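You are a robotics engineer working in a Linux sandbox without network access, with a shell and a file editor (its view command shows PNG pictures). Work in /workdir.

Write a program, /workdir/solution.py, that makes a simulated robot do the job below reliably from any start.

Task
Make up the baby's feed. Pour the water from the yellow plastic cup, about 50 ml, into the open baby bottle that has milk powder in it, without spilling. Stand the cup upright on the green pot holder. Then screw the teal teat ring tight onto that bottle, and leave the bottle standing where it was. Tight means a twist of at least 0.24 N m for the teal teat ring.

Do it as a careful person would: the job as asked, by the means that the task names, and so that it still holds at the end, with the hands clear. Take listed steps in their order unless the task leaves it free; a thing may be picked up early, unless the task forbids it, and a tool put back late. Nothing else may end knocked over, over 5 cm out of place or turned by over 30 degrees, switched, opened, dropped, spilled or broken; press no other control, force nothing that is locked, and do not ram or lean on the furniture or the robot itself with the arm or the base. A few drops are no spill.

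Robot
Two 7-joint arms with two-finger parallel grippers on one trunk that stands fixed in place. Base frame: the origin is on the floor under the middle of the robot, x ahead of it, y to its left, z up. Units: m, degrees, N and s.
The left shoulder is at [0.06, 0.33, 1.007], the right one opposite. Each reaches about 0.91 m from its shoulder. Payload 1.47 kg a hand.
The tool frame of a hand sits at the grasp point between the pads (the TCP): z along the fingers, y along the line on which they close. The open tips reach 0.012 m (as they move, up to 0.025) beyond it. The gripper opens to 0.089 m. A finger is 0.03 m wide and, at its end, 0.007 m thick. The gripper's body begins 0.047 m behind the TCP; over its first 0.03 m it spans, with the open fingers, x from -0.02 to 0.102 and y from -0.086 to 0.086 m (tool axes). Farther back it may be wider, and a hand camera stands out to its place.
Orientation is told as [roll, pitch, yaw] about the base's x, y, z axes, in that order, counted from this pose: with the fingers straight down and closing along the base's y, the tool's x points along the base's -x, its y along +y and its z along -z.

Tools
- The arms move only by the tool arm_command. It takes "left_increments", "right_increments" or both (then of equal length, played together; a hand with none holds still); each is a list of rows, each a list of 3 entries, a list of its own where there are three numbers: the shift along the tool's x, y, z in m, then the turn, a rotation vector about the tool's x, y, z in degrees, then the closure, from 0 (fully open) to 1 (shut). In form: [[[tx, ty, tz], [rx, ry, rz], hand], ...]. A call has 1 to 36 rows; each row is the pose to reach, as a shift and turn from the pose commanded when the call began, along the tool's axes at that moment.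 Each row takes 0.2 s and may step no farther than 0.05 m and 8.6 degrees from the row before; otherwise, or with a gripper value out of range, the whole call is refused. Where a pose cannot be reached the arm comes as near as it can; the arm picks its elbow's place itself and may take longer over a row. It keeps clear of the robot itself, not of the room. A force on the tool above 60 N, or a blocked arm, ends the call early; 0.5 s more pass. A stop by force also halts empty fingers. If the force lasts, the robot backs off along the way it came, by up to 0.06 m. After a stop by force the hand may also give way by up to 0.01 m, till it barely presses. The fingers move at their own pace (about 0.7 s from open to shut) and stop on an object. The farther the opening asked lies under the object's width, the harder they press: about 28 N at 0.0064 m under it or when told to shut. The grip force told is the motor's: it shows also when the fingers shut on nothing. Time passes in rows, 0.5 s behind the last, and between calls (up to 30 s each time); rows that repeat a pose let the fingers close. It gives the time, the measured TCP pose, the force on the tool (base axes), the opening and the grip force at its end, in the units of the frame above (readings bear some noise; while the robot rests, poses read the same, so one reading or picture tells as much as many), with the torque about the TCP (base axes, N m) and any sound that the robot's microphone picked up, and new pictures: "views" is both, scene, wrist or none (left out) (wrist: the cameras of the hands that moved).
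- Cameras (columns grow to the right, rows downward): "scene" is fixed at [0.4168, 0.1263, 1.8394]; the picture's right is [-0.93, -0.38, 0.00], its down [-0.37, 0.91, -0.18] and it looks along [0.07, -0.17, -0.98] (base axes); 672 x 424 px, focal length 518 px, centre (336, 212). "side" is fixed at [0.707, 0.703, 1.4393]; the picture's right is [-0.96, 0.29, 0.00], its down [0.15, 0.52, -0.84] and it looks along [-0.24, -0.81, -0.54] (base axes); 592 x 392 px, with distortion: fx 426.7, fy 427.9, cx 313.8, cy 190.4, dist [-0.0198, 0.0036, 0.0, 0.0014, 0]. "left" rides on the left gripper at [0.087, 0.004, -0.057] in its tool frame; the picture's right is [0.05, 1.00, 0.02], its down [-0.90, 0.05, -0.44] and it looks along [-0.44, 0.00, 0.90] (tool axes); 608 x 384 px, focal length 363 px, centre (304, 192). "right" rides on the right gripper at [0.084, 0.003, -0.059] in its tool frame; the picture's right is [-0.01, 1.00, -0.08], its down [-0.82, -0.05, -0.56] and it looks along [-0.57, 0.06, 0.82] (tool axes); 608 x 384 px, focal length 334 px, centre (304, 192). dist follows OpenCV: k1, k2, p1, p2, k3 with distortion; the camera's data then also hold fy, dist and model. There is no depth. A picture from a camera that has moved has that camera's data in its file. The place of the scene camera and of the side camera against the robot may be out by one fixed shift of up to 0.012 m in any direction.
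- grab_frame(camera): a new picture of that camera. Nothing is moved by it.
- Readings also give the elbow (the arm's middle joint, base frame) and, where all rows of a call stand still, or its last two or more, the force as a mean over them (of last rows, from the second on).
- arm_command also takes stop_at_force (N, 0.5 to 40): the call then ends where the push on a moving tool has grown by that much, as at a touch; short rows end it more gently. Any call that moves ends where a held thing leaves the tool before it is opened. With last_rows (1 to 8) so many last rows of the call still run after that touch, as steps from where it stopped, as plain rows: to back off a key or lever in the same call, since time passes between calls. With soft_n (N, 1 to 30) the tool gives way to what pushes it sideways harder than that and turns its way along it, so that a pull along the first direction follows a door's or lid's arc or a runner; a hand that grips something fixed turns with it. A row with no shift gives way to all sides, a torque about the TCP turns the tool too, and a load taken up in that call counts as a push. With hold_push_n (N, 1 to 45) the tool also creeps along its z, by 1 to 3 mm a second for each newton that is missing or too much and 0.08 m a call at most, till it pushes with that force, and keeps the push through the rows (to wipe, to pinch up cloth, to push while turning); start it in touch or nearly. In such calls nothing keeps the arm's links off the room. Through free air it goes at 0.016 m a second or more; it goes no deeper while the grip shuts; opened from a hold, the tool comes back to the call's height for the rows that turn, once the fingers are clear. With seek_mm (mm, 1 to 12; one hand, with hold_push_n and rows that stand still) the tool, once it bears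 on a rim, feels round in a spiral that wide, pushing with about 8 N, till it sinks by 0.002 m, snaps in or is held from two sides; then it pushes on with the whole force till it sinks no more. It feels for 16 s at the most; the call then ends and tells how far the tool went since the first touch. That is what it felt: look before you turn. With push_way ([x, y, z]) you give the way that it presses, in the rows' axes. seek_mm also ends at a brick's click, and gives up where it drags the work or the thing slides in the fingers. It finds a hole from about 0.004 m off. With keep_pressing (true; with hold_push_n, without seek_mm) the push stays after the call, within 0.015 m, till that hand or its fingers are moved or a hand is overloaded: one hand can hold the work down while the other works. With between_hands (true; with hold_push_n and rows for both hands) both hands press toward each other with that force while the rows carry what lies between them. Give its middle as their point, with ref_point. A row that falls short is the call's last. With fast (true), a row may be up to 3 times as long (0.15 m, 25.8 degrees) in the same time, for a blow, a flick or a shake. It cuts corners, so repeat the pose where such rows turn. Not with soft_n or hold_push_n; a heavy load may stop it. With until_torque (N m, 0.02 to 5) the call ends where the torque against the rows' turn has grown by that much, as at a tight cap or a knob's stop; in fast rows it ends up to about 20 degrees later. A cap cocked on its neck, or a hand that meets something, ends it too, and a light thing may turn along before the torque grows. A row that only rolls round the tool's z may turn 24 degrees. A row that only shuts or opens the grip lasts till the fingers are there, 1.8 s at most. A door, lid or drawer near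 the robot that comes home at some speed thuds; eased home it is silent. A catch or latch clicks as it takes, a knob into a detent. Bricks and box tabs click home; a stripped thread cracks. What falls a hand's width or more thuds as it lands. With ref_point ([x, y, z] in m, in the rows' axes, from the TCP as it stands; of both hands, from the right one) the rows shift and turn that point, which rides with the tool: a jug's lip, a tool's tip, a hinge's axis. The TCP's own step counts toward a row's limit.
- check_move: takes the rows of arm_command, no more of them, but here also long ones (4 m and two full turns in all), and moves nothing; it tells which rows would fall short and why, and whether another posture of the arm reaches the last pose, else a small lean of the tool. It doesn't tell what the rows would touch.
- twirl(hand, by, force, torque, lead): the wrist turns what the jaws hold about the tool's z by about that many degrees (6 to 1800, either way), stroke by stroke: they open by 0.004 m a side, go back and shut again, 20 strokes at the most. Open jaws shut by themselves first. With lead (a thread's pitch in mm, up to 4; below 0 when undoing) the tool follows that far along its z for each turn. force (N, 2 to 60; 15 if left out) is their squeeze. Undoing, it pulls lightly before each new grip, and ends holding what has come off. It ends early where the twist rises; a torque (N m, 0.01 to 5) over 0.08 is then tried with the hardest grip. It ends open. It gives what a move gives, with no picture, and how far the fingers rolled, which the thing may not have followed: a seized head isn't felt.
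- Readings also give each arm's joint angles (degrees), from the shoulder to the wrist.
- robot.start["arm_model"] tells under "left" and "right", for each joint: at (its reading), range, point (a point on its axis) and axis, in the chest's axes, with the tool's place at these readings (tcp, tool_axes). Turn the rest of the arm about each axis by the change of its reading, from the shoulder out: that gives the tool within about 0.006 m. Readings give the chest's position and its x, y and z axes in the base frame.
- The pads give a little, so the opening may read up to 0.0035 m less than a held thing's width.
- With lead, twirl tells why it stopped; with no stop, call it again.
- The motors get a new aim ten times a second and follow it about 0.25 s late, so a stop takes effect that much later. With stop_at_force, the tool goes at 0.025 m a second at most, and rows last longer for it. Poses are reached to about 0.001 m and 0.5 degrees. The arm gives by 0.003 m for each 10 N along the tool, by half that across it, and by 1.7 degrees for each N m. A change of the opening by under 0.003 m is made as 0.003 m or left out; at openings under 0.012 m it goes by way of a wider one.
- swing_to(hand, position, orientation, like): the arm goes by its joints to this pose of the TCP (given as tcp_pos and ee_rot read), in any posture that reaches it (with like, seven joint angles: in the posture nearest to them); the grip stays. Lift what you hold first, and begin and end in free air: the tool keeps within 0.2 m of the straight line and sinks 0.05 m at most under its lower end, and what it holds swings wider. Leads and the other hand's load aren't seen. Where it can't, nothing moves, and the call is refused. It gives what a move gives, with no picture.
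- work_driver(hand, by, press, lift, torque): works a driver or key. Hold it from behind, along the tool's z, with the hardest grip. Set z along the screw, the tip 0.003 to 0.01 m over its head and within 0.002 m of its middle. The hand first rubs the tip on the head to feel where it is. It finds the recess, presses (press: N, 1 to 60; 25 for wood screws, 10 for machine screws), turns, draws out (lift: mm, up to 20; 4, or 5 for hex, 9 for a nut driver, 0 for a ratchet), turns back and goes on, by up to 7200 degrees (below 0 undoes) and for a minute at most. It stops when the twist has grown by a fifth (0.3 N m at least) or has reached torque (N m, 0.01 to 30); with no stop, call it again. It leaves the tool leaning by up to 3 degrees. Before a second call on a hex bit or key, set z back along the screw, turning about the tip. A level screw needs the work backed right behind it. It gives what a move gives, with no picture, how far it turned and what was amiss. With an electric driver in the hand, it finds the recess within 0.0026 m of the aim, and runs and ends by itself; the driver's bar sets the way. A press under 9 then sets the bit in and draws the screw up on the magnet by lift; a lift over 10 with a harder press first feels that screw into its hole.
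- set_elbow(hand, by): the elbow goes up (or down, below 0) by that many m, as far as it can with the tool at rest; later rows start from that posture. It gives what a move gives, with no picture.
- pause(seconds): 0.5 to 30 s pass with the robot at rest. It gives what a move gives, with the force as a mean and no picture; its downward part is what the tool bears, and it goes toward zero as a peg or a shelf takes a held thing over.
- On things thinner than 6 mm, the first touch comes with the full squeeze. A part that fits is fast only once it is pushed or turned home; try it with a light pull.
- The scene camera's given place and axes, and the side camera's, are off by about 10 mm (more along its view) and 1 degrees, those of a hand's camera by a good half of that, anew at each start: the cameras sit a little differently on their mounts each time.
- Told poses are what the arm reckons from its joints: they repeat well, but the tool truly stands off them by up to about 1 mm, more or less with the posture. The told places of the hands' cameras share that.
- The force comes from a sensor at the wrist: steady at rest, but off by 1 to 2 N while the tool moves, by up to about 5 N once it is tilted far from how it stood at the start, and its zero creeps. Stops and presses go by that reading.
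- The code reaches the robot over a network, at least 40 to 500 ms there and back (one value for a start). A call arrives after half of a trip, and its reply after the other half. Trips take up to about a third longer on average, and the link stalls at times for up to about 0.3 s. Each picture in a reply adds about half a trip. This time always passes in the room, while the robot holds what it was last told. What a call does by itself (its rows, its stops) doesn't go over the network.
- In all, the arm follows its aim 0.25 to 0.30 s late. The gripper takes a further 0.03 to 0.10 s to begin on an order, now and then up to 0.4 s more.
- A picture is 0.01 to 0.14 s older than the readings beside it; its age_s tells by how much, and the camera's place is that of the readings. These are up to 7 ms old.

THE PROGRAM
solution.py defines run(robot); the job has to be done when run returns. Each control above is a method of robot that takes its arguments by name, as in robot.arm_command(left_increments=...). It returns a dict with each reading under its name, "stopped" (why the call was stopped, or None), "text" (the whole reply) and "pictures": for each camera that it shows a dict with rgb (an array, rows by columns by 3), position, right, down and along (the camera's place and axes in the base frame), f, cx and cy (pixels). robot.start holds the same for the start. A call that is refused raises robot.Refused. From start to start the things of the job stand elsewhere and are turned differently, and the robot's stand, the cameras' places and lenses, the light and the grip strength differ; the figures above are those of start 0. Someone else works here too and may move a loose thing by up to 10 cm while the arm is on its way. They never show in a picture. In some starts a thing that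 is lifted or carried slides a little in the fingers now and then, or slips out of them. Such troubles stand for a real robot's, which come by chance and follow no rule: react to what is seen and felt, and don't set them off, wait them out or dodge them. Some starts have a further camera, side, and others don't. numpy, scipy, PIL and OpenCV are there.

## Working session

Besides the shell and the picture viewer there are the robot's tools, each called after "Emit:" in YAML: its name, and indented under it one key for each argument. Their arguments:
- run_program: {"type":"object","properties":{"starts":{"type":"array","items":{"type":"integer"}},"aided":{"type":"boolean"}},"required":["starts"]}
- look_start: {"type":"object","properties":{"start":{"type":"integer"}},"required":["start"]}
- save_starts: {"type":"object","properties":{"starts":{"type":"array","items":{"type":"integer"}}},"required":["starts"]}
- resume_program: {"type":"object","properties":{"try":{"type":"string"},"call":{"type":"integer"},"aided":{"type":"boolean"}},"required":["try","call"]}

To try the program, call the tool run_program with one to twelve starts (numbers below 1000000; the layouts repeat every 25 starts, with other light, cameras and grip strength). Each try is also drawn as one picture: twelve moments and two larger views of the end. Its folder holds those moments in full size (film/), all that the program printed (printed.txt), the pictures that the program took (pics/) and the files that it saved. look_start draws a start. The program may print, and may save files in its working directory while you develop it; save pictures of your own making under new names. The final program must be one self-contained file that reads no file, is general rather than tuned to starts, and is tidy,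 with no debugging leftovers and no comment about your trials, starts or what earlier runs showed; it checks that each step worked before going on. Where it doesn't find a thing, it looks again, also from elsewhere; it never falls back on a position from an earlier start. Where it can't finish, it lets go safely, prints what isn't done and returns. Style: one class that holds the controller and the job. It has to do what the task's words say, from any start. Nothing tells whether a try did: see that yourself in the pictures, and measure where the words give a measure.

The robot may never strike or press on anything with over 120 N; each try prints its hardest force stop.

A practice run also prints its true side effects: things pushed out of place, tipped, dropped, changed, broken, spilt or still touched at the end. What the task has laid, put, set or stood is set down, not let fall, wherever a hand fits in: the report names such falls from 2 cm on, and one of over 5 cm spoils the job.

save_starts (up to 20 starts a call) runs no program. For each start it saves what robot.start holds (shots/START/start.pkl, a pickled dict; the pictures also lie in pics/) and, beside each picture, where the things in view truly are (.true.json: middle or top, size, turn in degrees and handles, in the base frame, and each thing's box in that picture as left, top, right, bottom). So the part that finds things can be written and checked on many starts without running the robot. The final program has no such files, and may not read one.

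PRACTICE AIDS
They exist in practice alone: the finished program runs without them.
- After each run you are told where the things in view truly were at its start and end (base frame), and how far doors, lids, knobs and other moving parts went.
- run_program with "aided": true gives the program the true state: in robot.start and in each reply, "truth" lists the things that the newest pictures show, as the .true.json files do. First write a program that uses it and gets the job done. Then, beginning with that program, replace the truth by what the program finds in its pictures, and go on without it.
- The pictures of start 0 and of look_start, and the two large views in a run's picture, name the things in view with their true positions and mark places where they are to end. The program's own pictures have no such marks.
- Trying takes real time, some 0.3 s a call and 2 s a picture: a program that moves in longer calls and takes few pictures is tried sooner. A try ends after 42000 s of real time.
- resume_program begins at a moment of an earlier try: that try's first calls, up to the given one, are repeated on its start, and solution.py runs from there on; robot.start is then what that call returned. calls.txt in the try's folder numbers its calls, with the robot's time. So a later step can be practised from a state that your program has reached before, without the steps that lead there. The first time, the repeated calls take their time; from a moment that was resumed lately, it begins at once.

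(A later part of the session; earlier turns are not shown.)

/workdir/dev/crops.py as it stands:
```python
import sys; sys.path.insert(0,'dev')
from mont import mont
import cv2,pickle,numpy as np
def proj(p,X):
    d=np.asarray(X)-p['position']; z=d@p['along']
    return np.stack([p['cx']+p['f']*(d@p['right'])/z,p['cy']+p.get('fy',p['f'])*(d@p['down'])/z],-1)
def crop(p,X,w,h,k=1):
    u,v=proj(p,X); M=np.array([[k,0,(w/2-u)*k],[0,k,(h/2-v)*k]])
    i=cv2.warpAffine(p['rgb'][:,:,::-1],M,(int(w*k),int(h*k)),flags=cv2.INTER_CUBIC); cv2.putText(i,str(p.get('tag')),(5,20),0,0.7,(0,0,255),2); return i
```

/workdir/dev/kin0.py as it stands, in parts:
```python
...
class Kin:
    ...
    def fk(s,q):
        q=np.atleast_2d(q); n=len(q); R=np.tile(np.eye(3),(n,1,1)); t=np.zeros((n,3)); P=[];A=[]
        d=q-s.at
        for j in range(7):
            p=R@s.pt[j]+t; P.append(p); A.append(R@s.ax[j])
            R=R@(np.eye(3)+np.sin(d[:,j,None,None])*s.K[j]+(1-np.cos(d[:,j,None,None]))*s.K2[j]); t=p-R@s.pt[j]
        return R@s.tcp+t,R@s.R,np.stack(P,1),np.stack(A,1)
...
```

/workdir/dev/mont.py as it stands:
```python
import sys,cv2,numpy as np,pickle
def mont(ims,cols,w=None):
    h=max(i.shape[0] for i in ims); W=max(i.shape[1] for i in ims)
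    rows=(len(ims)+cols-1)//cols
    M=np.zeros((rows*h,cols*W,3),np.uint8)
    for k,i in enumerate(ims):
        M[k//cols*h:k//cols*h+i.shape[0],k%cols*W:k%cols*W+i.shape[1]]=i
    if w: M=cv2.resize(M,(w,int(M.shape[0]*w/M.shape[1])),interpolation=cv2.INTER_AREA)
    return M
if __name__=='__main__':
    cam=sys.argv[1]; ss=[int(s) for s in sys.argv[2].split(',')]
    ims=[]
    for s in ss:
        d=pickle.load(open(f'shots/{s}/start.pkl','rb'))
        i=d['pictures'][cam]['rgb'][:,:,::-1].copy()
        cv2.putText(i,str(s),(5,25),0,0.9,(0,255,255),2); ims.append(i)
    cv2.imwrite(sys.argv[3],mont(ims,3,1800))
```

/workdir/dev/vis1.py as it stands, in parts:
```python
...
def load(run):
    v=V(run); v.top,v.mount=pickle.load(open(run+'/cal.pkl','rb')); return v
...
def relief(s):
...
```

Emit:
run_program:
  starts: [0,25,50,75,100,125,150,175,200,225,250,275]
  aided: true

```text
start 0: the program ran to its end; ended at 46 s after 20 calls; force stops 0; side effects: child cup is still touched; picture: runs/014_start0/film.png
truly, at the start (base frame, m): plastic cup middle [0.481, -0.121, 0.904], turned 179.0 degrees; baby bottle middle [0.619, -0.03, 0.9], turned 118.0 degrees; pot holder middle [0.645, 0.214, 0.86], turned 109.0 degrees; teal teat ring middle [0.537, -0.205, 0.881], turned -100.0 degrees
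truly, at the end (base frame, m): plastic cup middle [0.576, 0.017, 1.045], turned -173.0 degrees; baby bottle middle [0.619, -0.03, 0.9], turned 118.0 degrees; pot holder middle [0.644, 0.215, 0.86], turned 109.0 degrees; jar lid middle [0.689, -0.093, 0.861], turned -32.0 degrees; milk powder jar middle [0.788, 0.002, 0.901], turned -38.0 degrees; measuring scoop middle [0.803, 0.016, 0.894], turned -129.0 degrees; teal teat ring middle [0.537, -0.205, 0.881], turned -100.0 degrees
truly, parts that move: kettle lid turns from 0 (shut) to 80 (open) degrees: -0 at the start, -0 to -0 on the way, -0 at the end
(0, 6, 5, 2) [-5.5 -0.2 10.3] [-0.1  0.5  1. ]

start 25: the program ran to its end; ended at 51 s after 20 calls; force stops 0; side effects: child cup is still touched; picture: runs/014_start25/film.png
truly, at the start (base frame, m): plastic cup middle [0.481, -0.121, 0.904], turned 179.0 degrees; baby bottle middle [0.619, -0.03, 0.9], turned 118.0 degrees; pot holder middle [0.645, 0.214, 0.86], turned 109.0 degrees; teal teat ring middle [0.537, -0.205, 0.881], turned -100.0 degrees
truly, at the end (base frame, m): plastic cup middle [0.577, 0.016, 1.044], turned -173.0 degrees; baby bottle middle [0.619, -0.03, 0.9], turned 118.0 degrees; pot holder middle [0.644, 0.213, 0.86], turned 109.0 degrees; jar lid middle [0.689, -0.093, 0.861], turned -32.0 degrees; milk powder jar middle [0.788, 0.002, 0.901], turned -38.0 degrees; measuring scoop middle [0.803, 0.016, 0.894], turned -129.0 degrees; teal teat ring middle [0.537, -0.205, 0.881], turned -100.0 degrees
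truly, parts that move: kettle lid turns from 0 (shut) to 80 (open) degrees: -0 at the start, -0 to -0 on the way, -0 at the end
(0, 10, 5, 2) [-6.   0.2 11.3] [-0.5  1.2  0.6]

start 50: the program ran to its end; ended at 48 s after 20 calls; force stops 0; side effects: child cup is still touched; picture: runs/014_start50/film.png
truly, at the start (base frame, m): plastic cup middle [0.481, -0.121, 0.904], turned 179.0 degrees; baby bottle middle [0.619, -0.03, 0.9], turned 118.0 degrees; pot holder middle [0.645, 0.214, 0.86], turned 109.0 degrees; teal teat ring middle [0.537, -0.205, 0.881], turned -100.0 degrees
truly, at the end (base frame, m): plastic cup middle [0.576, 0.016, 1.044], turned -173.0 degrees; baby bottle middle [0.62, -0.03, 0.9], turned 118.0 degrees; pot holder middle [0.644, 0.213, 0.86], turned 109.0 degrees; jar lid middle [0.689, -0.093, 0.861], turned -32.0 degrees; milk powder jar middle [0.788, 0.002, 0.901], turned -38.0 degrees; measuring scoop middle [0.803, 0.016, 0.894], turned -129.0 degrees; teal teat ring middle [0.537, -0.205, 0.881], turned -100.0 degrees
truly, parts that move: kettle lid turns from 0 (shut) to 80 (open) degrees: -0 at the start, -0 to -0 on the way, -0 at the end
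(0, 2, 5, 2) [-5.9  0.4 10.7] [ 0.1 -0.7  0.4]

start 75: the program ran to its end; ended at 37 s after 18 calls; force stops 0; side effects: child cup is still touched; picture: runs/014_start75/film.png
truly, at the start (base frame, m): plastic cup middle [0.481, -0.121, 0.904], turned 179.0 degrees; baby bottle middle [0.619, -0.03, 0.9], turned 118.0 degrees; pot holder middle [0.645, 0.214, 0.86], turned 109.0 degrees; teal teat ring middle [0.537, -0.205, 0.881], turned -100.0 degrees
truly, at the end (base frame, m): plastic cup middle [0.577, 0.017, 1.044], turned -174.0 degrees; baby bottle middle [0.619, -0.03, 0.9], turned 118.0 degrees; pot holder middle [0.646, 0.214, 0.86], turned 109.0 degrees; jar lid middle [0.689, -0.093, 0.861], turned -32.0 degrees; milk powder jar middle [0.788, 0.002, 0.901], turned -38.0 degrees; measuring scoop middle [0.803, 0.016, 0.894], turned -129.0 degrees; teal teat ring middle [0.537, -0.205, 0.881], turned -100.0 degrees
truly, parts that move: kettle lid turns from 0 (shut) to 80 (open) degrees: -0 at the start, -0 to -0 on the way, -0 at the end
(0, 6, 5, 5) [-4.7  0.4 10.7] [-1.4 -1.  -0.2]

start 100: the program ran to its end; ended at 42 s after 18 calls; force stops 0; side effects: child cup is still touched; picture: runs/014_start100/film.png
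truly, at the start (base frame, m): plastic cup middle [0.481, -0.121, 0.904], turned 179.0 degrees; baby bottle middle [0.619, -0.03, 0.9], turned 118.0 degrees; pot holder middle [0.645, 0.214, 0.86], turned 109.0 degrees; teal teat ring middle [0.537, -0.205, 0.881], turned -100.0 degrees
truly, at the end (base frame, m): plastic cup middle [0.577, 0.016, 1.045], turned -174.0 degrees; baby bottle middle [0.619, -0.03, 0.9], turned 118.0 degrees; pot holder middle [0.645, 0.213, 0.86], turned 109.0 degrees; jar lid middle [0.689, -0.093, 0.861], turned -32.0 degrees; milk powder jar middle [0.788, 0.002, 0.901], turned -38.0 degrees; measuring scoop middle [0.803, 0.016, 0.894], turned -129.0 degrees; teal teat ring middle [0.537, -0.205, 0.881], turned -100.0 degrees
truly, parts that move: kettle lid turns from 0 (shut) to 80 (open) degrees: -0 at the start, -0 to -0 on the way, -0 at the end
(0, 10, 5, 5) [-5.3  1.  10.7] [-1.6 -0.1  0.4]

start 125: the program ran to its end; ended at 39 s after 18 calls; force stops 0; side effects: child cup is still touched; picture: runs/014_start125/film.png
truly, at the start (base frame, m): plastic cup middle [0.481, -0.121, 0.904], turned 179.0 degrees; baby bottle middle [0.619, -0.03, 0.9], turned 118.0 degrees; pot holder middle [0.645, 0.214, 0.86], turned 109.0 degrees; teal teat ring middle [0.537, -0.205, 0.881], turned -100.0 degrees
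truly, at the end (base frame, m): plastic cup middle [0.578, 0.016, 1.044], turned -171.0 degrees; baby bottle middle [0.619, -0.03, 0.9], turned 118.0 degrees; pot holder middle [0.645, 0.213, 0.86], turned 109.0 degrees; jar lid middle [0.689, -0.093, 0.861], turned -32.0 degrees; milk powder jar middle [0.788, 0.002, 0.901], turned -38.0 degrees; measuring scoop middle [0.803, 0.016, 0.894], turned -129.0 degrees; teal teat ring middle [0.537, -0.205, 0.881], turned -100.0 degrees
truly, parts that move: kettle lid turns from 0 (shut) to 80 (open) degrees: -0 at the start, -0 to -0 on the way, -0 at the end
(0, 6, 5, 12) [-5.5 -0.  10.8] [ 0.6 -0.1  0.4]

start 150: the program ran to its end; ended at 43 s after 19 calls; force stops 0; side effects: child cup is still touched; picture: runs/014_start150/film.png
truly, at the start (base frame, m): plastic cup middle [0.481, -0.121, 0.904], turned 179.0 degrees; baby bottle middle [0.619, -0.03, 0.9], turned 118.0 degrees; pot holder middle [0.645, 0.214, 0.86], turned 109.0 degrees; teal teat ring middle [0.537, -0.205, 0.881], turned -100.0 degrees
truly, at the end (base frame, m): plastic cup middle [0.579, 0.015, 1.057], turned -169.0 degrees; baby bottle middle [0.619, -0.03, 0.9], turned 118.0 degrees; pot holder middle [0.644, 0.213, 0.86], turned 109.0 degrees; jar lid middle [0.689, -0.093, 0.861], turned -32.0 degrees; milk powder jar middle [0.788, 0.002, 0.901], turned -38.0 degrees; measuring scoop middle [0.803, 0.016, 0.894], turned -129.0 degrees; teal teat ring middle [0.537, -0.205, 0.881], turned -100.0 degrees
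truly, parts that move: kettle lid turns from 0 (shut) to 80 (open) degrees: -0 at the start, -0 to -0 on the way, -0 at the end
(3, 6, 5, 3) [-2.1  0.   9.1] [ 8.9 -0.3 -1.8]

start 175: the program ran to its end; ended at 45 s after 19 calls; force stops 0; side effects: child cup is still touched; picture: runs/014_start175/film.png
truly, at the start (base frame, m): plastic cup middle [0.481, -0.121, 0.904], turned 179.0 degrees; baby bottle middle [0.619, -0.03, 0.9], turned 118.0 degrees; pot holder middle [0.645, 0.214, 0.86], turned 109.0 degrees; teal teat ring middle [0.537, -0.205, 0.881], turned -100.0 degrees
truly, at the end (base frame, m): plastic cup middle [0.579, 0.015, 1.059], turned -169.0 degrees; baby bottle middle [0.619, -0.03, 0.9], turned 118.0 degrees; pot holder middle [0.645, 0.214, 0.86], turned 109.0 degrees; jar lid middle [0.689, -0.093, 0.861], turned -32.0 degrees; milk powder jar middle [0.788, 0.002, 0.901], turned -38.0 degrees; measuring scoop middle [0.803, 0.016, 0.894], turned -129.0 degrees; teal teat ring middle [0.537, -0.205, 0.881], turned -100.0 degrees
truly, parts that move: kettle lid turns from 0 (shut) to 80 (open) degrees: -0 at the start, -0 to -0 on the way, -0 at the end
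(0, 6, 12, 3) [-5.3  0.1 10.3] [-1.5  0.4  0.4]

start 200: the program ran to its end; ended at 45 s after 19 calls; force stops 0; side effects: child cup is still touched; picture: runs/014_start200/film.png
truly, at the start (base frame, m): plastic cup middle [0.481, -0.121, 0.904], turned 179.0 degrees; baby bottle middle [0.619, -0.03, 0.9], turned 118.0 degrees; pot holder middle [0.645, 0.214, 0.86], turned 109.0 degrees; teal teat ring middle [0.537, -0.205, 0.881], turned -100.0 degrees
truly, at the end (base frame, m): plastic cup middle [0.577, 0.017, 1.044], turned -173.0 degrees; baby bottle middle [0.619, -0.03, 0.9], turned 118.0 degrees; pot holder middle [0.645, 0.214, 0.86], turned 109.0 degrees; jar lid middle [0.689, -0.093, 0.861], turned -32.0 degrees; milk powder jar middle [0.788, 0.002, 0.901], turned -38.0 degrees; measuring scoop middle [0.803, 0.016, 0.894], turned -129.0 degrees; teal teat ring middle [0.537, -0.205, 0.881], turned -100.0 degrees
truly, parts that move: kettle lid turns from 0 (shut) to 80 (open) degrees: -0 at the start, -0 to -0 on the way, -0 at the end
(0, 13, 5, 3) [-5.1 -0.5 10.5] [ 0.3  0.2 -0.2]

start 225: the program ran to its end; ended at 72 s after 22 calls; force stops 0; side effects: child cup is still touched; picture: runs/014_start225/film.png
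truly, at the start (base frame, m): plastic cup middle [0.481, -0.121, 0.904], turned 179.0 degrees; baby bottle middle [0.619, -0.03, 0.9], turned 118.0 degrees; pot holder middle [0.645, 0.214, 0.86], turned 109.0 degrees
truly, at the end (base frame, m): plastic cup middle [0.577, 0.016, 1.044], turned -173.0 degrees; baby bottle middle [0.619, -0.03, 0.9], turned 118.0 degrees; pot holder middle [0.644, 0.214, 0.86], turned 109.0 degrees; jar lid middle [0.689, -0.093, 0.861], turned -32.0 degrees; milk powder jar middle [0.788, 0.002, 0.901], turned -38.0 degrees; measuring scoop middle [0.803, 0.016, 0.894], turned -129.0 degrees; teal teat ring middle [0.537, -0.205, 0.881], turned -100.0 degrees
truly, parts that move: kettle lid turns from 0 (shut) to 80 (open) degrees: -0 at the start, -0 to -0 on the way, -0 at the end
(0, 6, 5, 1) [-5.9  0.5 10.1] [-0.6 -0.1  1.5]

start 250: the program ran to its end; ended at 44 s after 19 calls; force stops 0; side effects: child cup is still touched; picture: runs/014_start250/film.png
truly, at the start (base frame, m): plastic cup middle [0.481, -0.121, 0.904], turned 179.0 degrees; baby bottle middle [0.619, -0.03, 0.9], turned 118.0 degrees; pot holder middle [0.645, 0.214, 0.86], turned 109.0 degrees; teal teat ring middle [0.537, -0.205, 0.881], turned -100.0 degrees
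truly, at the end (base frame, m): plastic cup middle [0.577, 0.017, 1.043], turned -173.0 degrees; baby bottle middle [0.62, -0.03, 0.9], turned 118.0 degrees; pot holder middle [0.645, 0.215, 0.86], turned 108.0 degrees; jar lid middle [0.689, -0.093, 0.861], turned -32.0 degrees; milk powder jar middle [0.788, 0.002, 0.901], turned -38.0 degrees; measuring scoop middle [0.803, 0.016, 0.894], turned -129.0 degrees; teal teat ring middle [0.537, -0.205, 0.881], turned -100.0 degrees
truly, parts that move: kettle lid turns from 0 (shut) to 80 (open) degrees: -0 at the start, -0 to -0 on the way, -0 at the end
(0, -2, 5, 3) [-6.3 -0.6 11. ] [ 0.   0.  -0.6]

start 275: the program ran to its end; ended at 44 s after 19 calls; force stops 0; side effects: child cup is still touched; picture: runs/014_start275/film.png
truly, at the start (base frame, m): plastic cup middle [0.481, -0.121, 0.904], turned 179.0 degrees; baby bottle middle [0.619, -0.03, 0.9], turned 118.0 degrees; pot holder middle [0.645, 0.214, 0.86], turned 109.0 degrees; teal teat ring middle [0.537, -0.205, 0.881], turned -100.0 degrees
truly, at the end (base frame, m): plastic cup middle [0.577, 0.016, 1.044], turned -173.0 degrees; baby bottle middle [0.619, -0.03, 0.9], turned 118.0 degrees; pot holder middle [0.645, 0.213, 0.86], turned 110.0 degrees; jar lid middle [0.689, -0.093, 0.861], turned -32.0 degrees; milk powder jar middle [0.788, 0.002, 0.901], turned -38.0 degrees; measuring scoop middle [0.803, 0.016, 0.894], turned -129.0 degrees; teal teat ring middle [0.537, -0.205, 0.881], turned -100.0 degrees
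truly, parts that move: kettle lid turns from 0 (shut) to 80 (open) degrees: -0 at the start, -0 to -0 on the way, -0 at the end
(5, 8, 4, 3) [-5.2  1.  10.5] [-0.3 -0.7  0.4]
```

```bash
cd /workdir && python3 -c "
import sys,glob; sys.path.insert(0,'dev')
from crops import *
ims=[]
for s in range(0,300,25):
    S=pickle.load(open(f'runs/014_start{s}/shots.pkl','rb')); ims.append(crop(S[-1],[0.619,-0.03,0.87],200,170,1.4))
    if s in (150,175):
        from scipy.spatial.transform import Rotation as Rot
        for p in S[1:]:
            t=[t for t in p['truth'] if t['name']=='plastic cup'][0]; R=Rot.from_euler('xyz',p['read']['left_ee_rot'],degrees=True).as_matrix()@np.diag([-1,1,-1])
            print(s,p['read']['time_s'],(R.T@(np.array(t['centre'])-p['read']['left_tcp_pos'])*1000).round(1),t['tilt'],p['read']['left_grip_width'],p['read']['left_grasp_force'])
cv2.imwrite('dev/m1.png',mont(ims,6))
"
```

```text
150 13.7 [-2.1  0.   9.1] 2 0.0673 24.1
150 20.5 [ 6.7 -0.3  7.3] 60 0.0654 15.4
150 26.8 [ 7.  -0.4  7. ] 75 0.0654 15.7
150 36.6 [ 7.  -0.1  7.2] 105 0.0654 14.3
150 42.5 [ 7.1 -1.   7.6] 6 0.0654 14.7
175 14.2 [-5.3  0.1 10.3] 0 0.0684 0.1
175 21.2 [-6.8  0.5 10.7] 60 0.0684 26.8
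175 27.7 [-5.7 -0.  11.1] 76 0.0684 28.2
175 37.8 [-6.3 -0.2 10.9] 105 0.0684 26.6
175 44.6 [ 9.2 -0.5  6.6] 4 0.0651 16.4
```

View /workdir/dev/m1.png

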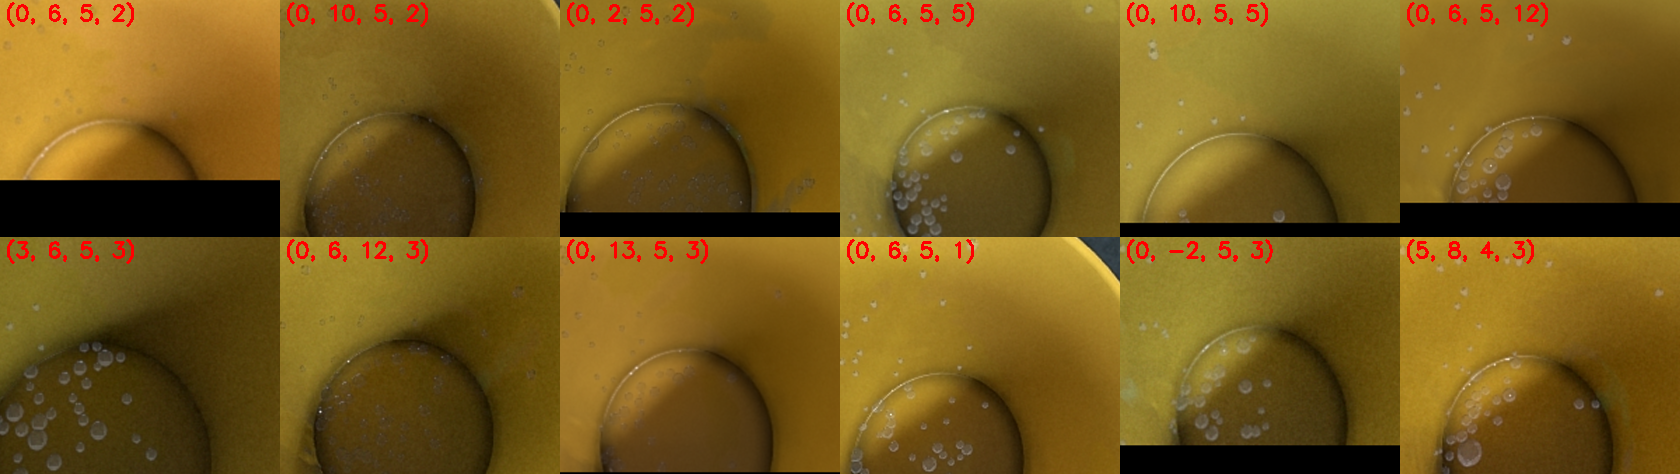

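```bash
cd /workdir && ls runs/014_start0/film; python3 -c "
import cv2,glob
for f in sorted(glob.glob('runs/014_start0/film/*'))[-2:]+['runs/014_start0/film.png']: print(f,cv2.imread(f).shape)
"
```

```text
00_0s.png
01_7s.png
02_7s.png
03_9s.png
04_15s.png
05_15s.png
06_27s.png
07_27s.png
08_36s.png
09_45s.png
10_45s.png
11_46s.png
runs/014_start0/film/10_45s.png (400, 640, 3)
runs/014_start0/film/11_46s.png (400, 640, 3)
runs/014_start0/film.png (1000, 1280, 3)
```

View /workdir/runs/014_start250/film.png

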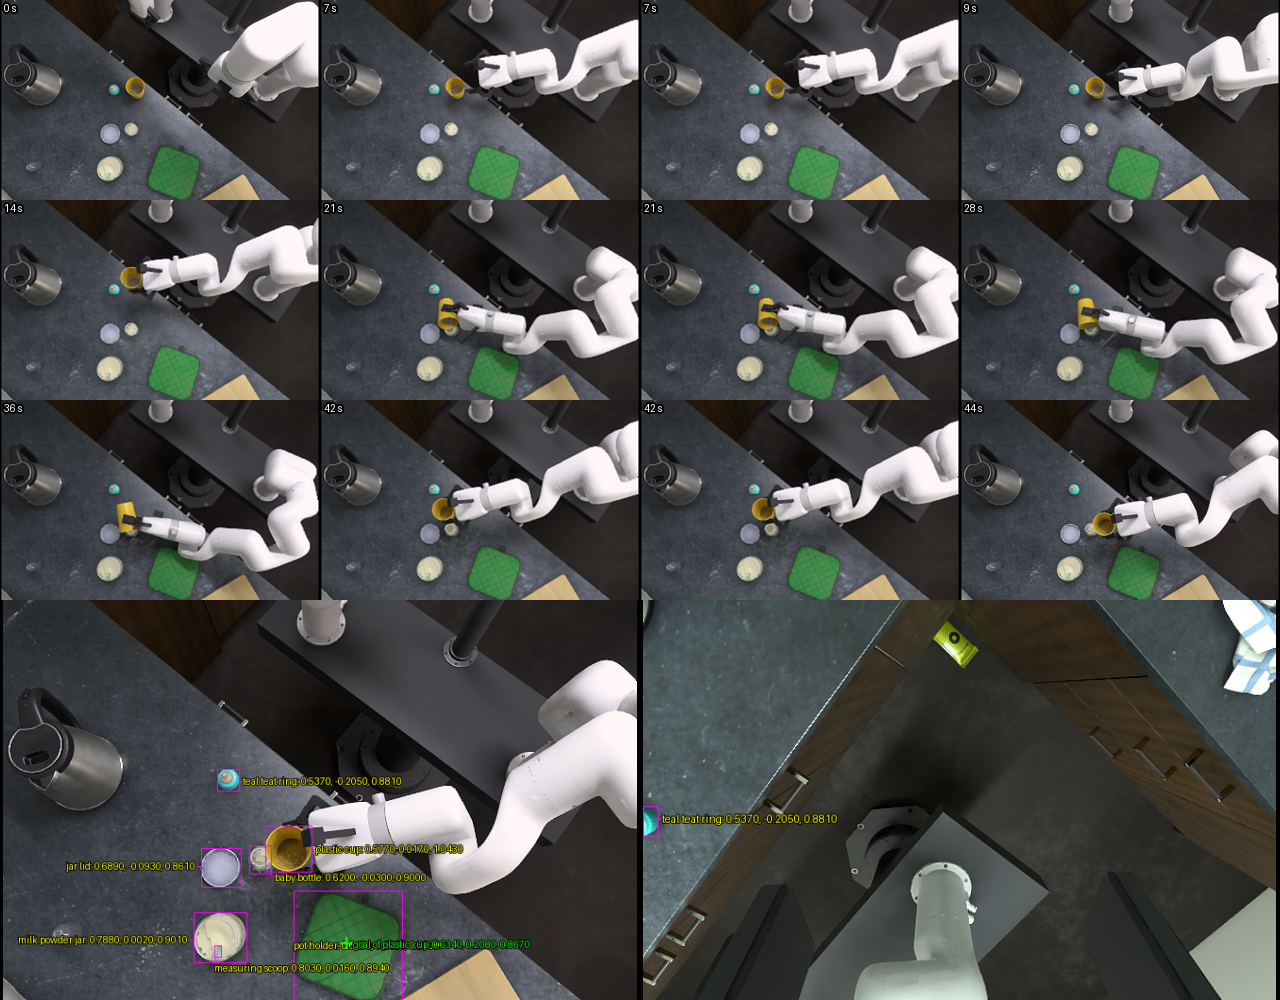

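```bash
cd /workdir && cat > dev/t4.py <<'E'
import sys,re; sys.path.insert(0,'dev')
from vis1 import *; from kin0 import *
st=pickle.load(open('shots/0/start.pkl','rb')); k=Kin(st,'right'); q0=np.array(st['right_joint angles']); out=[]
for l in open('runs/007_start0/printed.txt'):
    a=[np.array(x.split(),float) for x in re.findall(r'\[(.*?)\]',l)]; ok='got' in l
    p,R,P,A=k.fk(np.radians(np.linspace(q0,a[0],20))); lo=min(p[0,2],p[-1,2])
    out.append((round(P[:,5,2].min()-lo,2),round(P[-1,5,2]-lo,2),round(P[0,5,2]-lo,2),round(R[-1,2,2],2),int(a[0][4]),int(a[0][5]),'REFUSED' if not ok else 'OTHER' if np.abs(a[1]).max()>40 else ''))
    if ok: q0=a[0]+a[1]
for o in sorted(out)[:22]: print(*o)
print([o for o in sorted(out)[22:] if o[-1]])
def spheres(k,q):
    p,R,P,A=[x[0] for x in k.fk(np.radians(q))]; u=A[4]*np.sign(A[4]@(P[4]-P[3])); z=R[:,2]
    S=[(P[0],.07),(P[0]+(P[2]-P[0])/3,.06),(P[0]+(P[2]-P[0])*2/3,.055),(P[3],.07),(P[4]-u*.33,.06),(P[4]-u*.25,.055),(P[4]-u*.17,.05),(P[4],.045),(p-z*.27,.045),(p-z*.2,.042)]
    return S,[(P[4]+A[5]*.055,.045),(P[4]+A[5]*.04-u*.09,.045),(P[3]+A[3]*.07,.055),(P[0]+A[1]*.07,.055)]
ims=[]
for run,idx in(('008',(7,16)),('004',(28,)),('003',(6,))):
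    S=pickle.load(open(f'runs/{run}_start0/shots.pkl','rb'))
    for i in idx:
        p=S[i]; im=p['rgb'][:,:,::-1].copy(); C=np.stack([p['right'],p['down'],p['along']],1)
        for h in('left','right'):
            for ss,col in zip(spheres(Kin(st,h),p['read'][h+'_joint angles']),((0,0,255),(255,0,0))):
                for c,r in ss+[(np.array([0,0,zz]),.025) for zz in(.8,1,1.2)]:
                    d=(c-p['position'])@C; cv2.circle(im,(int(p['cx']+p['f']*d[0]/d[2]),int(p['cy']+p['f']*d[1]/d[2])),int(p['f']*r/d[2]),col)
        ims.append(im)
cv2.imwrite('dev/m1.png',mont(ims,2))
E
python3 dev/t4.py
```

```text
-0.13 -0.13 -0.03 0.21 -2 -37 
-0.12 0.04 -0.12 0.04 64 -2 
-0.1 -0.1 0.06 0.6 -152 81 REFUSED
-0.09 -0.09 -0.01 0.61 -166 49 
-0.08 -0.03 -0.08 -0.01 54 -21 
-0.07 -0.07 -0.04 0.35 6 -38 
-0.07 -0.07 0.01 0.06 -39 -20 
-0.06 -0.06 -0.03 0.08 -44 -30 
-0.06 -0.06 0.01 0.31 -48 -45 OTHER
-0.06 -0.06 0.03 0.41 -120 82 REFUSED
-0.05 -0.05 0.01 -0.1 4 -2 
-0.05 -0.03 -0.05 0.07 30 -11 
-0.04 0.04 -0.04 0.13 -45 -30 
-0.03 0.0 -0.03 -0.13 -55 -1 
-0.03 0.04 -0.03 0.09 71 -12 
-0.02 -0.02 0.01 -0.2 -22 -5 
-0.02 -0.02 0.15 0.18 -91 83 
-0.02 -0.0 -0.02 -0.14 13 -5 
-0.01 0.03 -0.01 0.13 142 4 
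0.0 0.0 0.11 0.2 125 47 
0.0 0.0 0.13 0.09 77 88 REFUSED
0.0 0.02 0.0 0.04 -97 68 
[(np.float64(0.01), np.float64(0.01), np.float64(0.17), np.float64(0.49), 116, 102, 'REFUSED'), (np.float64(0.06), np.float64(0.1), np.float64(0.06), np.float64(0.05), -167, -4, 'OTHER')]
```

View /workdir/dev/m1.png

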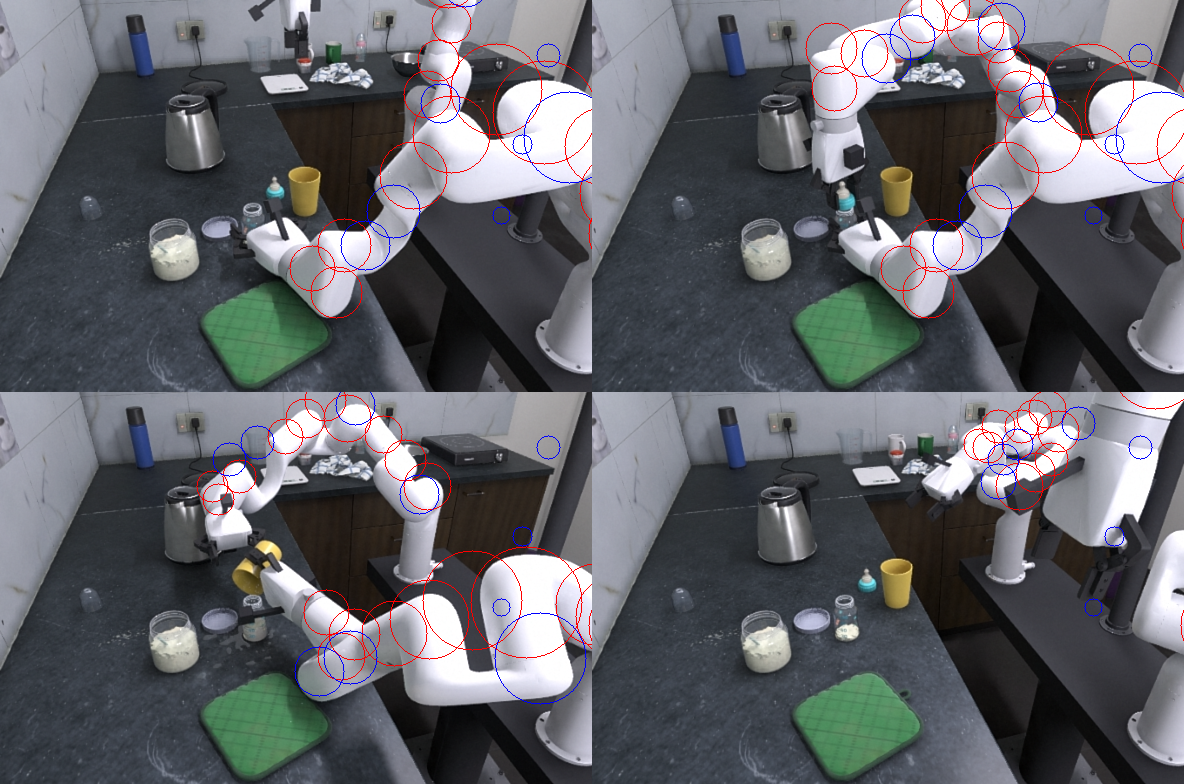

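```bash
cd /workdir; ls; ls dev runs; cat dev/kin0.py dev/base0.py
```

```text
dev
pics
runs
shots
solution.py
start0
dev:
base0.py
crops.py
e1.py
e2.py
e3.py
e4.py
e5.py
e6.py
e7.py
keys.py
kin0.py
m1.png
m2.png
mont.py
t1.py
t2.py
t3.py
t4.py
tab.py
vis0.py
vis1.py

runs:
003_start0
004_start0
005_start0
006_start0
007_start0
008_start0
009_start0
010_start0
011_start1
012_start0
012_start1
012_start10
012_start13
012_start17
012_start18
012_start2
012_start20
012_start4
012_start6
014_start0
014_start100
014_start125
014_start150
014_start175
014_start200
014_start225
014_start25
014_start250
014_start275
014_start50
014_start75
import numpy as np
from scipy.spatial.transform import Rotation as Rot
class Kin:
    def __init__(s,start,h):
        m=start['arm_model'][h]; C=np.array(start['chest axes']).T; c=np.array(start['chest position'])
        s.at=np.radians(m['at']); s.pt=np.array(m['point'])@C.T+c; s.ax=np.array(m['axis'])@C.T; s.ax/=np.linalg.norm(s.ax,axis=1)[:,None]
        s.tcp=C@m['tcp']+c; s.R=C@np.array(m['tool_axes']).T; s.lim=np.radians(m['range'])
        s.K=np.array([np.cross(np.eye(3),a) for a in s.ax]); s.K2=s.K@s.K
    def fk(s,q):
        q=np.atleast_2d(q); n=len(q); R=np.tile(np.eye(3),(n,1,1)); t=np.zeros((n,3)); P=[];A=[]
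        d=q-s.at
        for j in range(7):
            p=R@s.pt[j]+t; P.append(p); A.append(R@s.ax[j])
            R=R@(np.eye(3)+np.sin(d[:,j,None,None])*s.K[j]+(1-np.cos(d[:,j,None,None]))*s.K2[j]); t=p-R@s.pt[j]
        return R@s.tcp+t,R@s.R,np.stack(P,1),np.stack(A,1)
    def ik(s,q,p,R,it=8):
        q=np.atleast_2d(q).copy()
        for _ in range(it):
            tp,tR,P,A=s.fk(q)
            e=np.concatenate([p-tp,Rot.from_matrix(R@tR.transpose(0,2,1)).as_rotvec()*0.3],1)
            J=np.concatenate([np.cross(A,tp[:,None]-P),A*0.3],2)
            dq=(J@np.linalg.solve(J.transpose(0,2,1)@J+1e-5*np.eye(6),e[...,None]))[...,0]
            dq*=np.minimum(1,0.3/(np.abs(dq).max(1,keepdims=True)+1e-9))
            q=np.clip(q+dq,s.lim[:,0],s.lim[:,1])
        return q,np.linalg.norm(e,axis=1)
import numpy as np, pickle, time
from scipy.spatial.transform import Rotation as Rot
DOWN=np.diag([-1.,1,-1])
def rz(a): return Rot.from_euler('z',a,degrees=True).as_matrix()
def ry(a): return Rot.from_euler('y',a,degrees=True).as_matrix()
def about(ax,a): return Rot.from_rotvec(np.asarray(ax,float)*np.radians(a)).as_matrix()
def aim(yaw,dip):
    "fingers point along heading yaw, dip deg under the horizon, camera on top"
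    return rz(yaw)@ry(dip)@np.array([[0,0,1.],[0,-1,0],[1,0,0]])
class B:
    def __init__(s,robot):
        s.r=robot; s.last=robot.start; s.cl={'left':0.,'right':0.}; s.shots=[]; s.T={}
        s.note(robot.start); s.cmd={h:s.meas(h) for h in s.cl}
    def note(s,rep):
        if 'left_tcp_pos' in rep: s.last=rep
        for t in rep.get('truth',[]) or []: s.T[t['name']]=t
        return rep
    def pose(s,h): return s.cmd[h]
    def meas(s,h):
        return np.array(s.last[h+'_tcp_pos']),Rot.from_euler('xyz',s.last[h+'_ee_rot'],degrees=True).as_matrix()@DOWN
    def rows(s,h,poses):
        p0,R0=s.pose(h)
        return [[(R0.T@(p-p0)).tolist(),Rot.from_matrix(R0.T@R).as_rotvec(degrees=True).tolist(),s.cl[h]] for p,R in poses]
    def line(s,a,b,step=0.03,turn=7):
        rv=Rot.from_matrix(a[1].T@b[1]).as_rotvec()
        n=int(max(1,np.ceil(max(np.linalg.norm(b[0]-a[0])/step,np.degrees(np.linalg.norm(rv))/turn))))
        return [(a[0]+(b[0]-a[0])*k/n,a[1]@Rot.from_rotvec(rv*k/n).as_matrix()) for k in range(1,n+1)]
    def follow(s,h,poses,**kw):
        while poses:
            p0,R0=s.pose(h); n=0
            while n<min(36,len(poses)) and Rot.from_matrix(R0.T@poses[n][1]).magnitude()<2.0: n+=1
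            rep=s.note(s.r.arm_command(**{h+'_increments':s.rows(h,poses[:n])},**kw)); s.cmd[h]=poses[n-1]; poses=poses[n:]
            if rep['stopped']: print('STOP',rep['stopped']); s.cmd[h]=s.meas(h); break
        return rep
    def go(s,h,p,R=None,step=0.03,turn=7,**kw):
        a=s.pose(h); R=a[1] if R is None else R
        return s.follow(h,s.line(a,(np.array(p,float),R),step,turn),**kw)
    def swing(s,h,p,R,like=None):
        s.cmd[h]=(np.array(p,float),R)
        kw={} if like is None else {'like':list(map(float,like))}
        return s.note(s.r.swing_to(hand=h,position=list(map(float,p)),orientation=Rot.from_matrix(R@DOWN).as_euler('xyz',degrees=True).tolist(),**kw))
    def grip(s,h,c,n=1):
        s.cl[h]=c
        return s.note(s.r.arm_command(**{h+'_increments':[[[0,0,0],[0,0,0],c]]*n}))
    def shot(s,cam,tag=''):
        rep=s.r.grab_frame(camera=cam); s.note(rep); p=dict(rep['pictures'][cam]); p['cam']=cam; p['tag']=tag
        p['truth']=rep.get('truth'); p['read']={k:v for k,v in s.last.items() if k not in('pictures','truth','text','arm_model')}
        s.shots.append(p); return rep
    def show(s,h,tag=''):
        L=s.last; print(tag,L['time_s'],*[L[h+k] for k in('_tcp_pos','_ee_rot','_joint angles','_force','_ft_torque','_grip_width','_grasp_force')])
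    def save(s): pickle.dump(s.shots,open('shots.pkl','wb'))

    def foot(s,n): t=s.T[n]; return np.array([*t['centre'][:2],t['foot_top_z'][0]])
    def tr(s,*names): print('   ',[(n,[v for k,v in s.T[n].items() if k not in('box','name','size')]) for n in names])
    def extra(s,rep): print({k:v for k,v in rep.items() if not k.startswith(('left_','right_','chest','text','truth','pictures'))})
    def near(s,h,p,R,seed):
        k=Kin(s.r.start,h); rng=np.random.default_rng(0); seed=np.radians(seed)
        q,e=k.ik(seed+rng.normal(0,.4,(60,7)),np.array(p),R,40); q=q[e<1e-3]; q=q[np.argmin(np.linalg.norm(q-seed,axis=1))]
        q0=np.radians(s.last[h+'_joint angles']); n=int(np.ceil(np.abs(q-q0).max()/1.5))
        for i in range(1,n+1):
            qi=q0+(q-q0)*i/n; pp,RR,_,_=k.fk(qi)
            s.swing(h,*((pp[0],RR[0]) if i<n else (p,R)),np.degrees(qi)); print('  want',np.degrees(qi).round(1).tolist()); s.show(h)
Z=np.array([0,0,1.])
```

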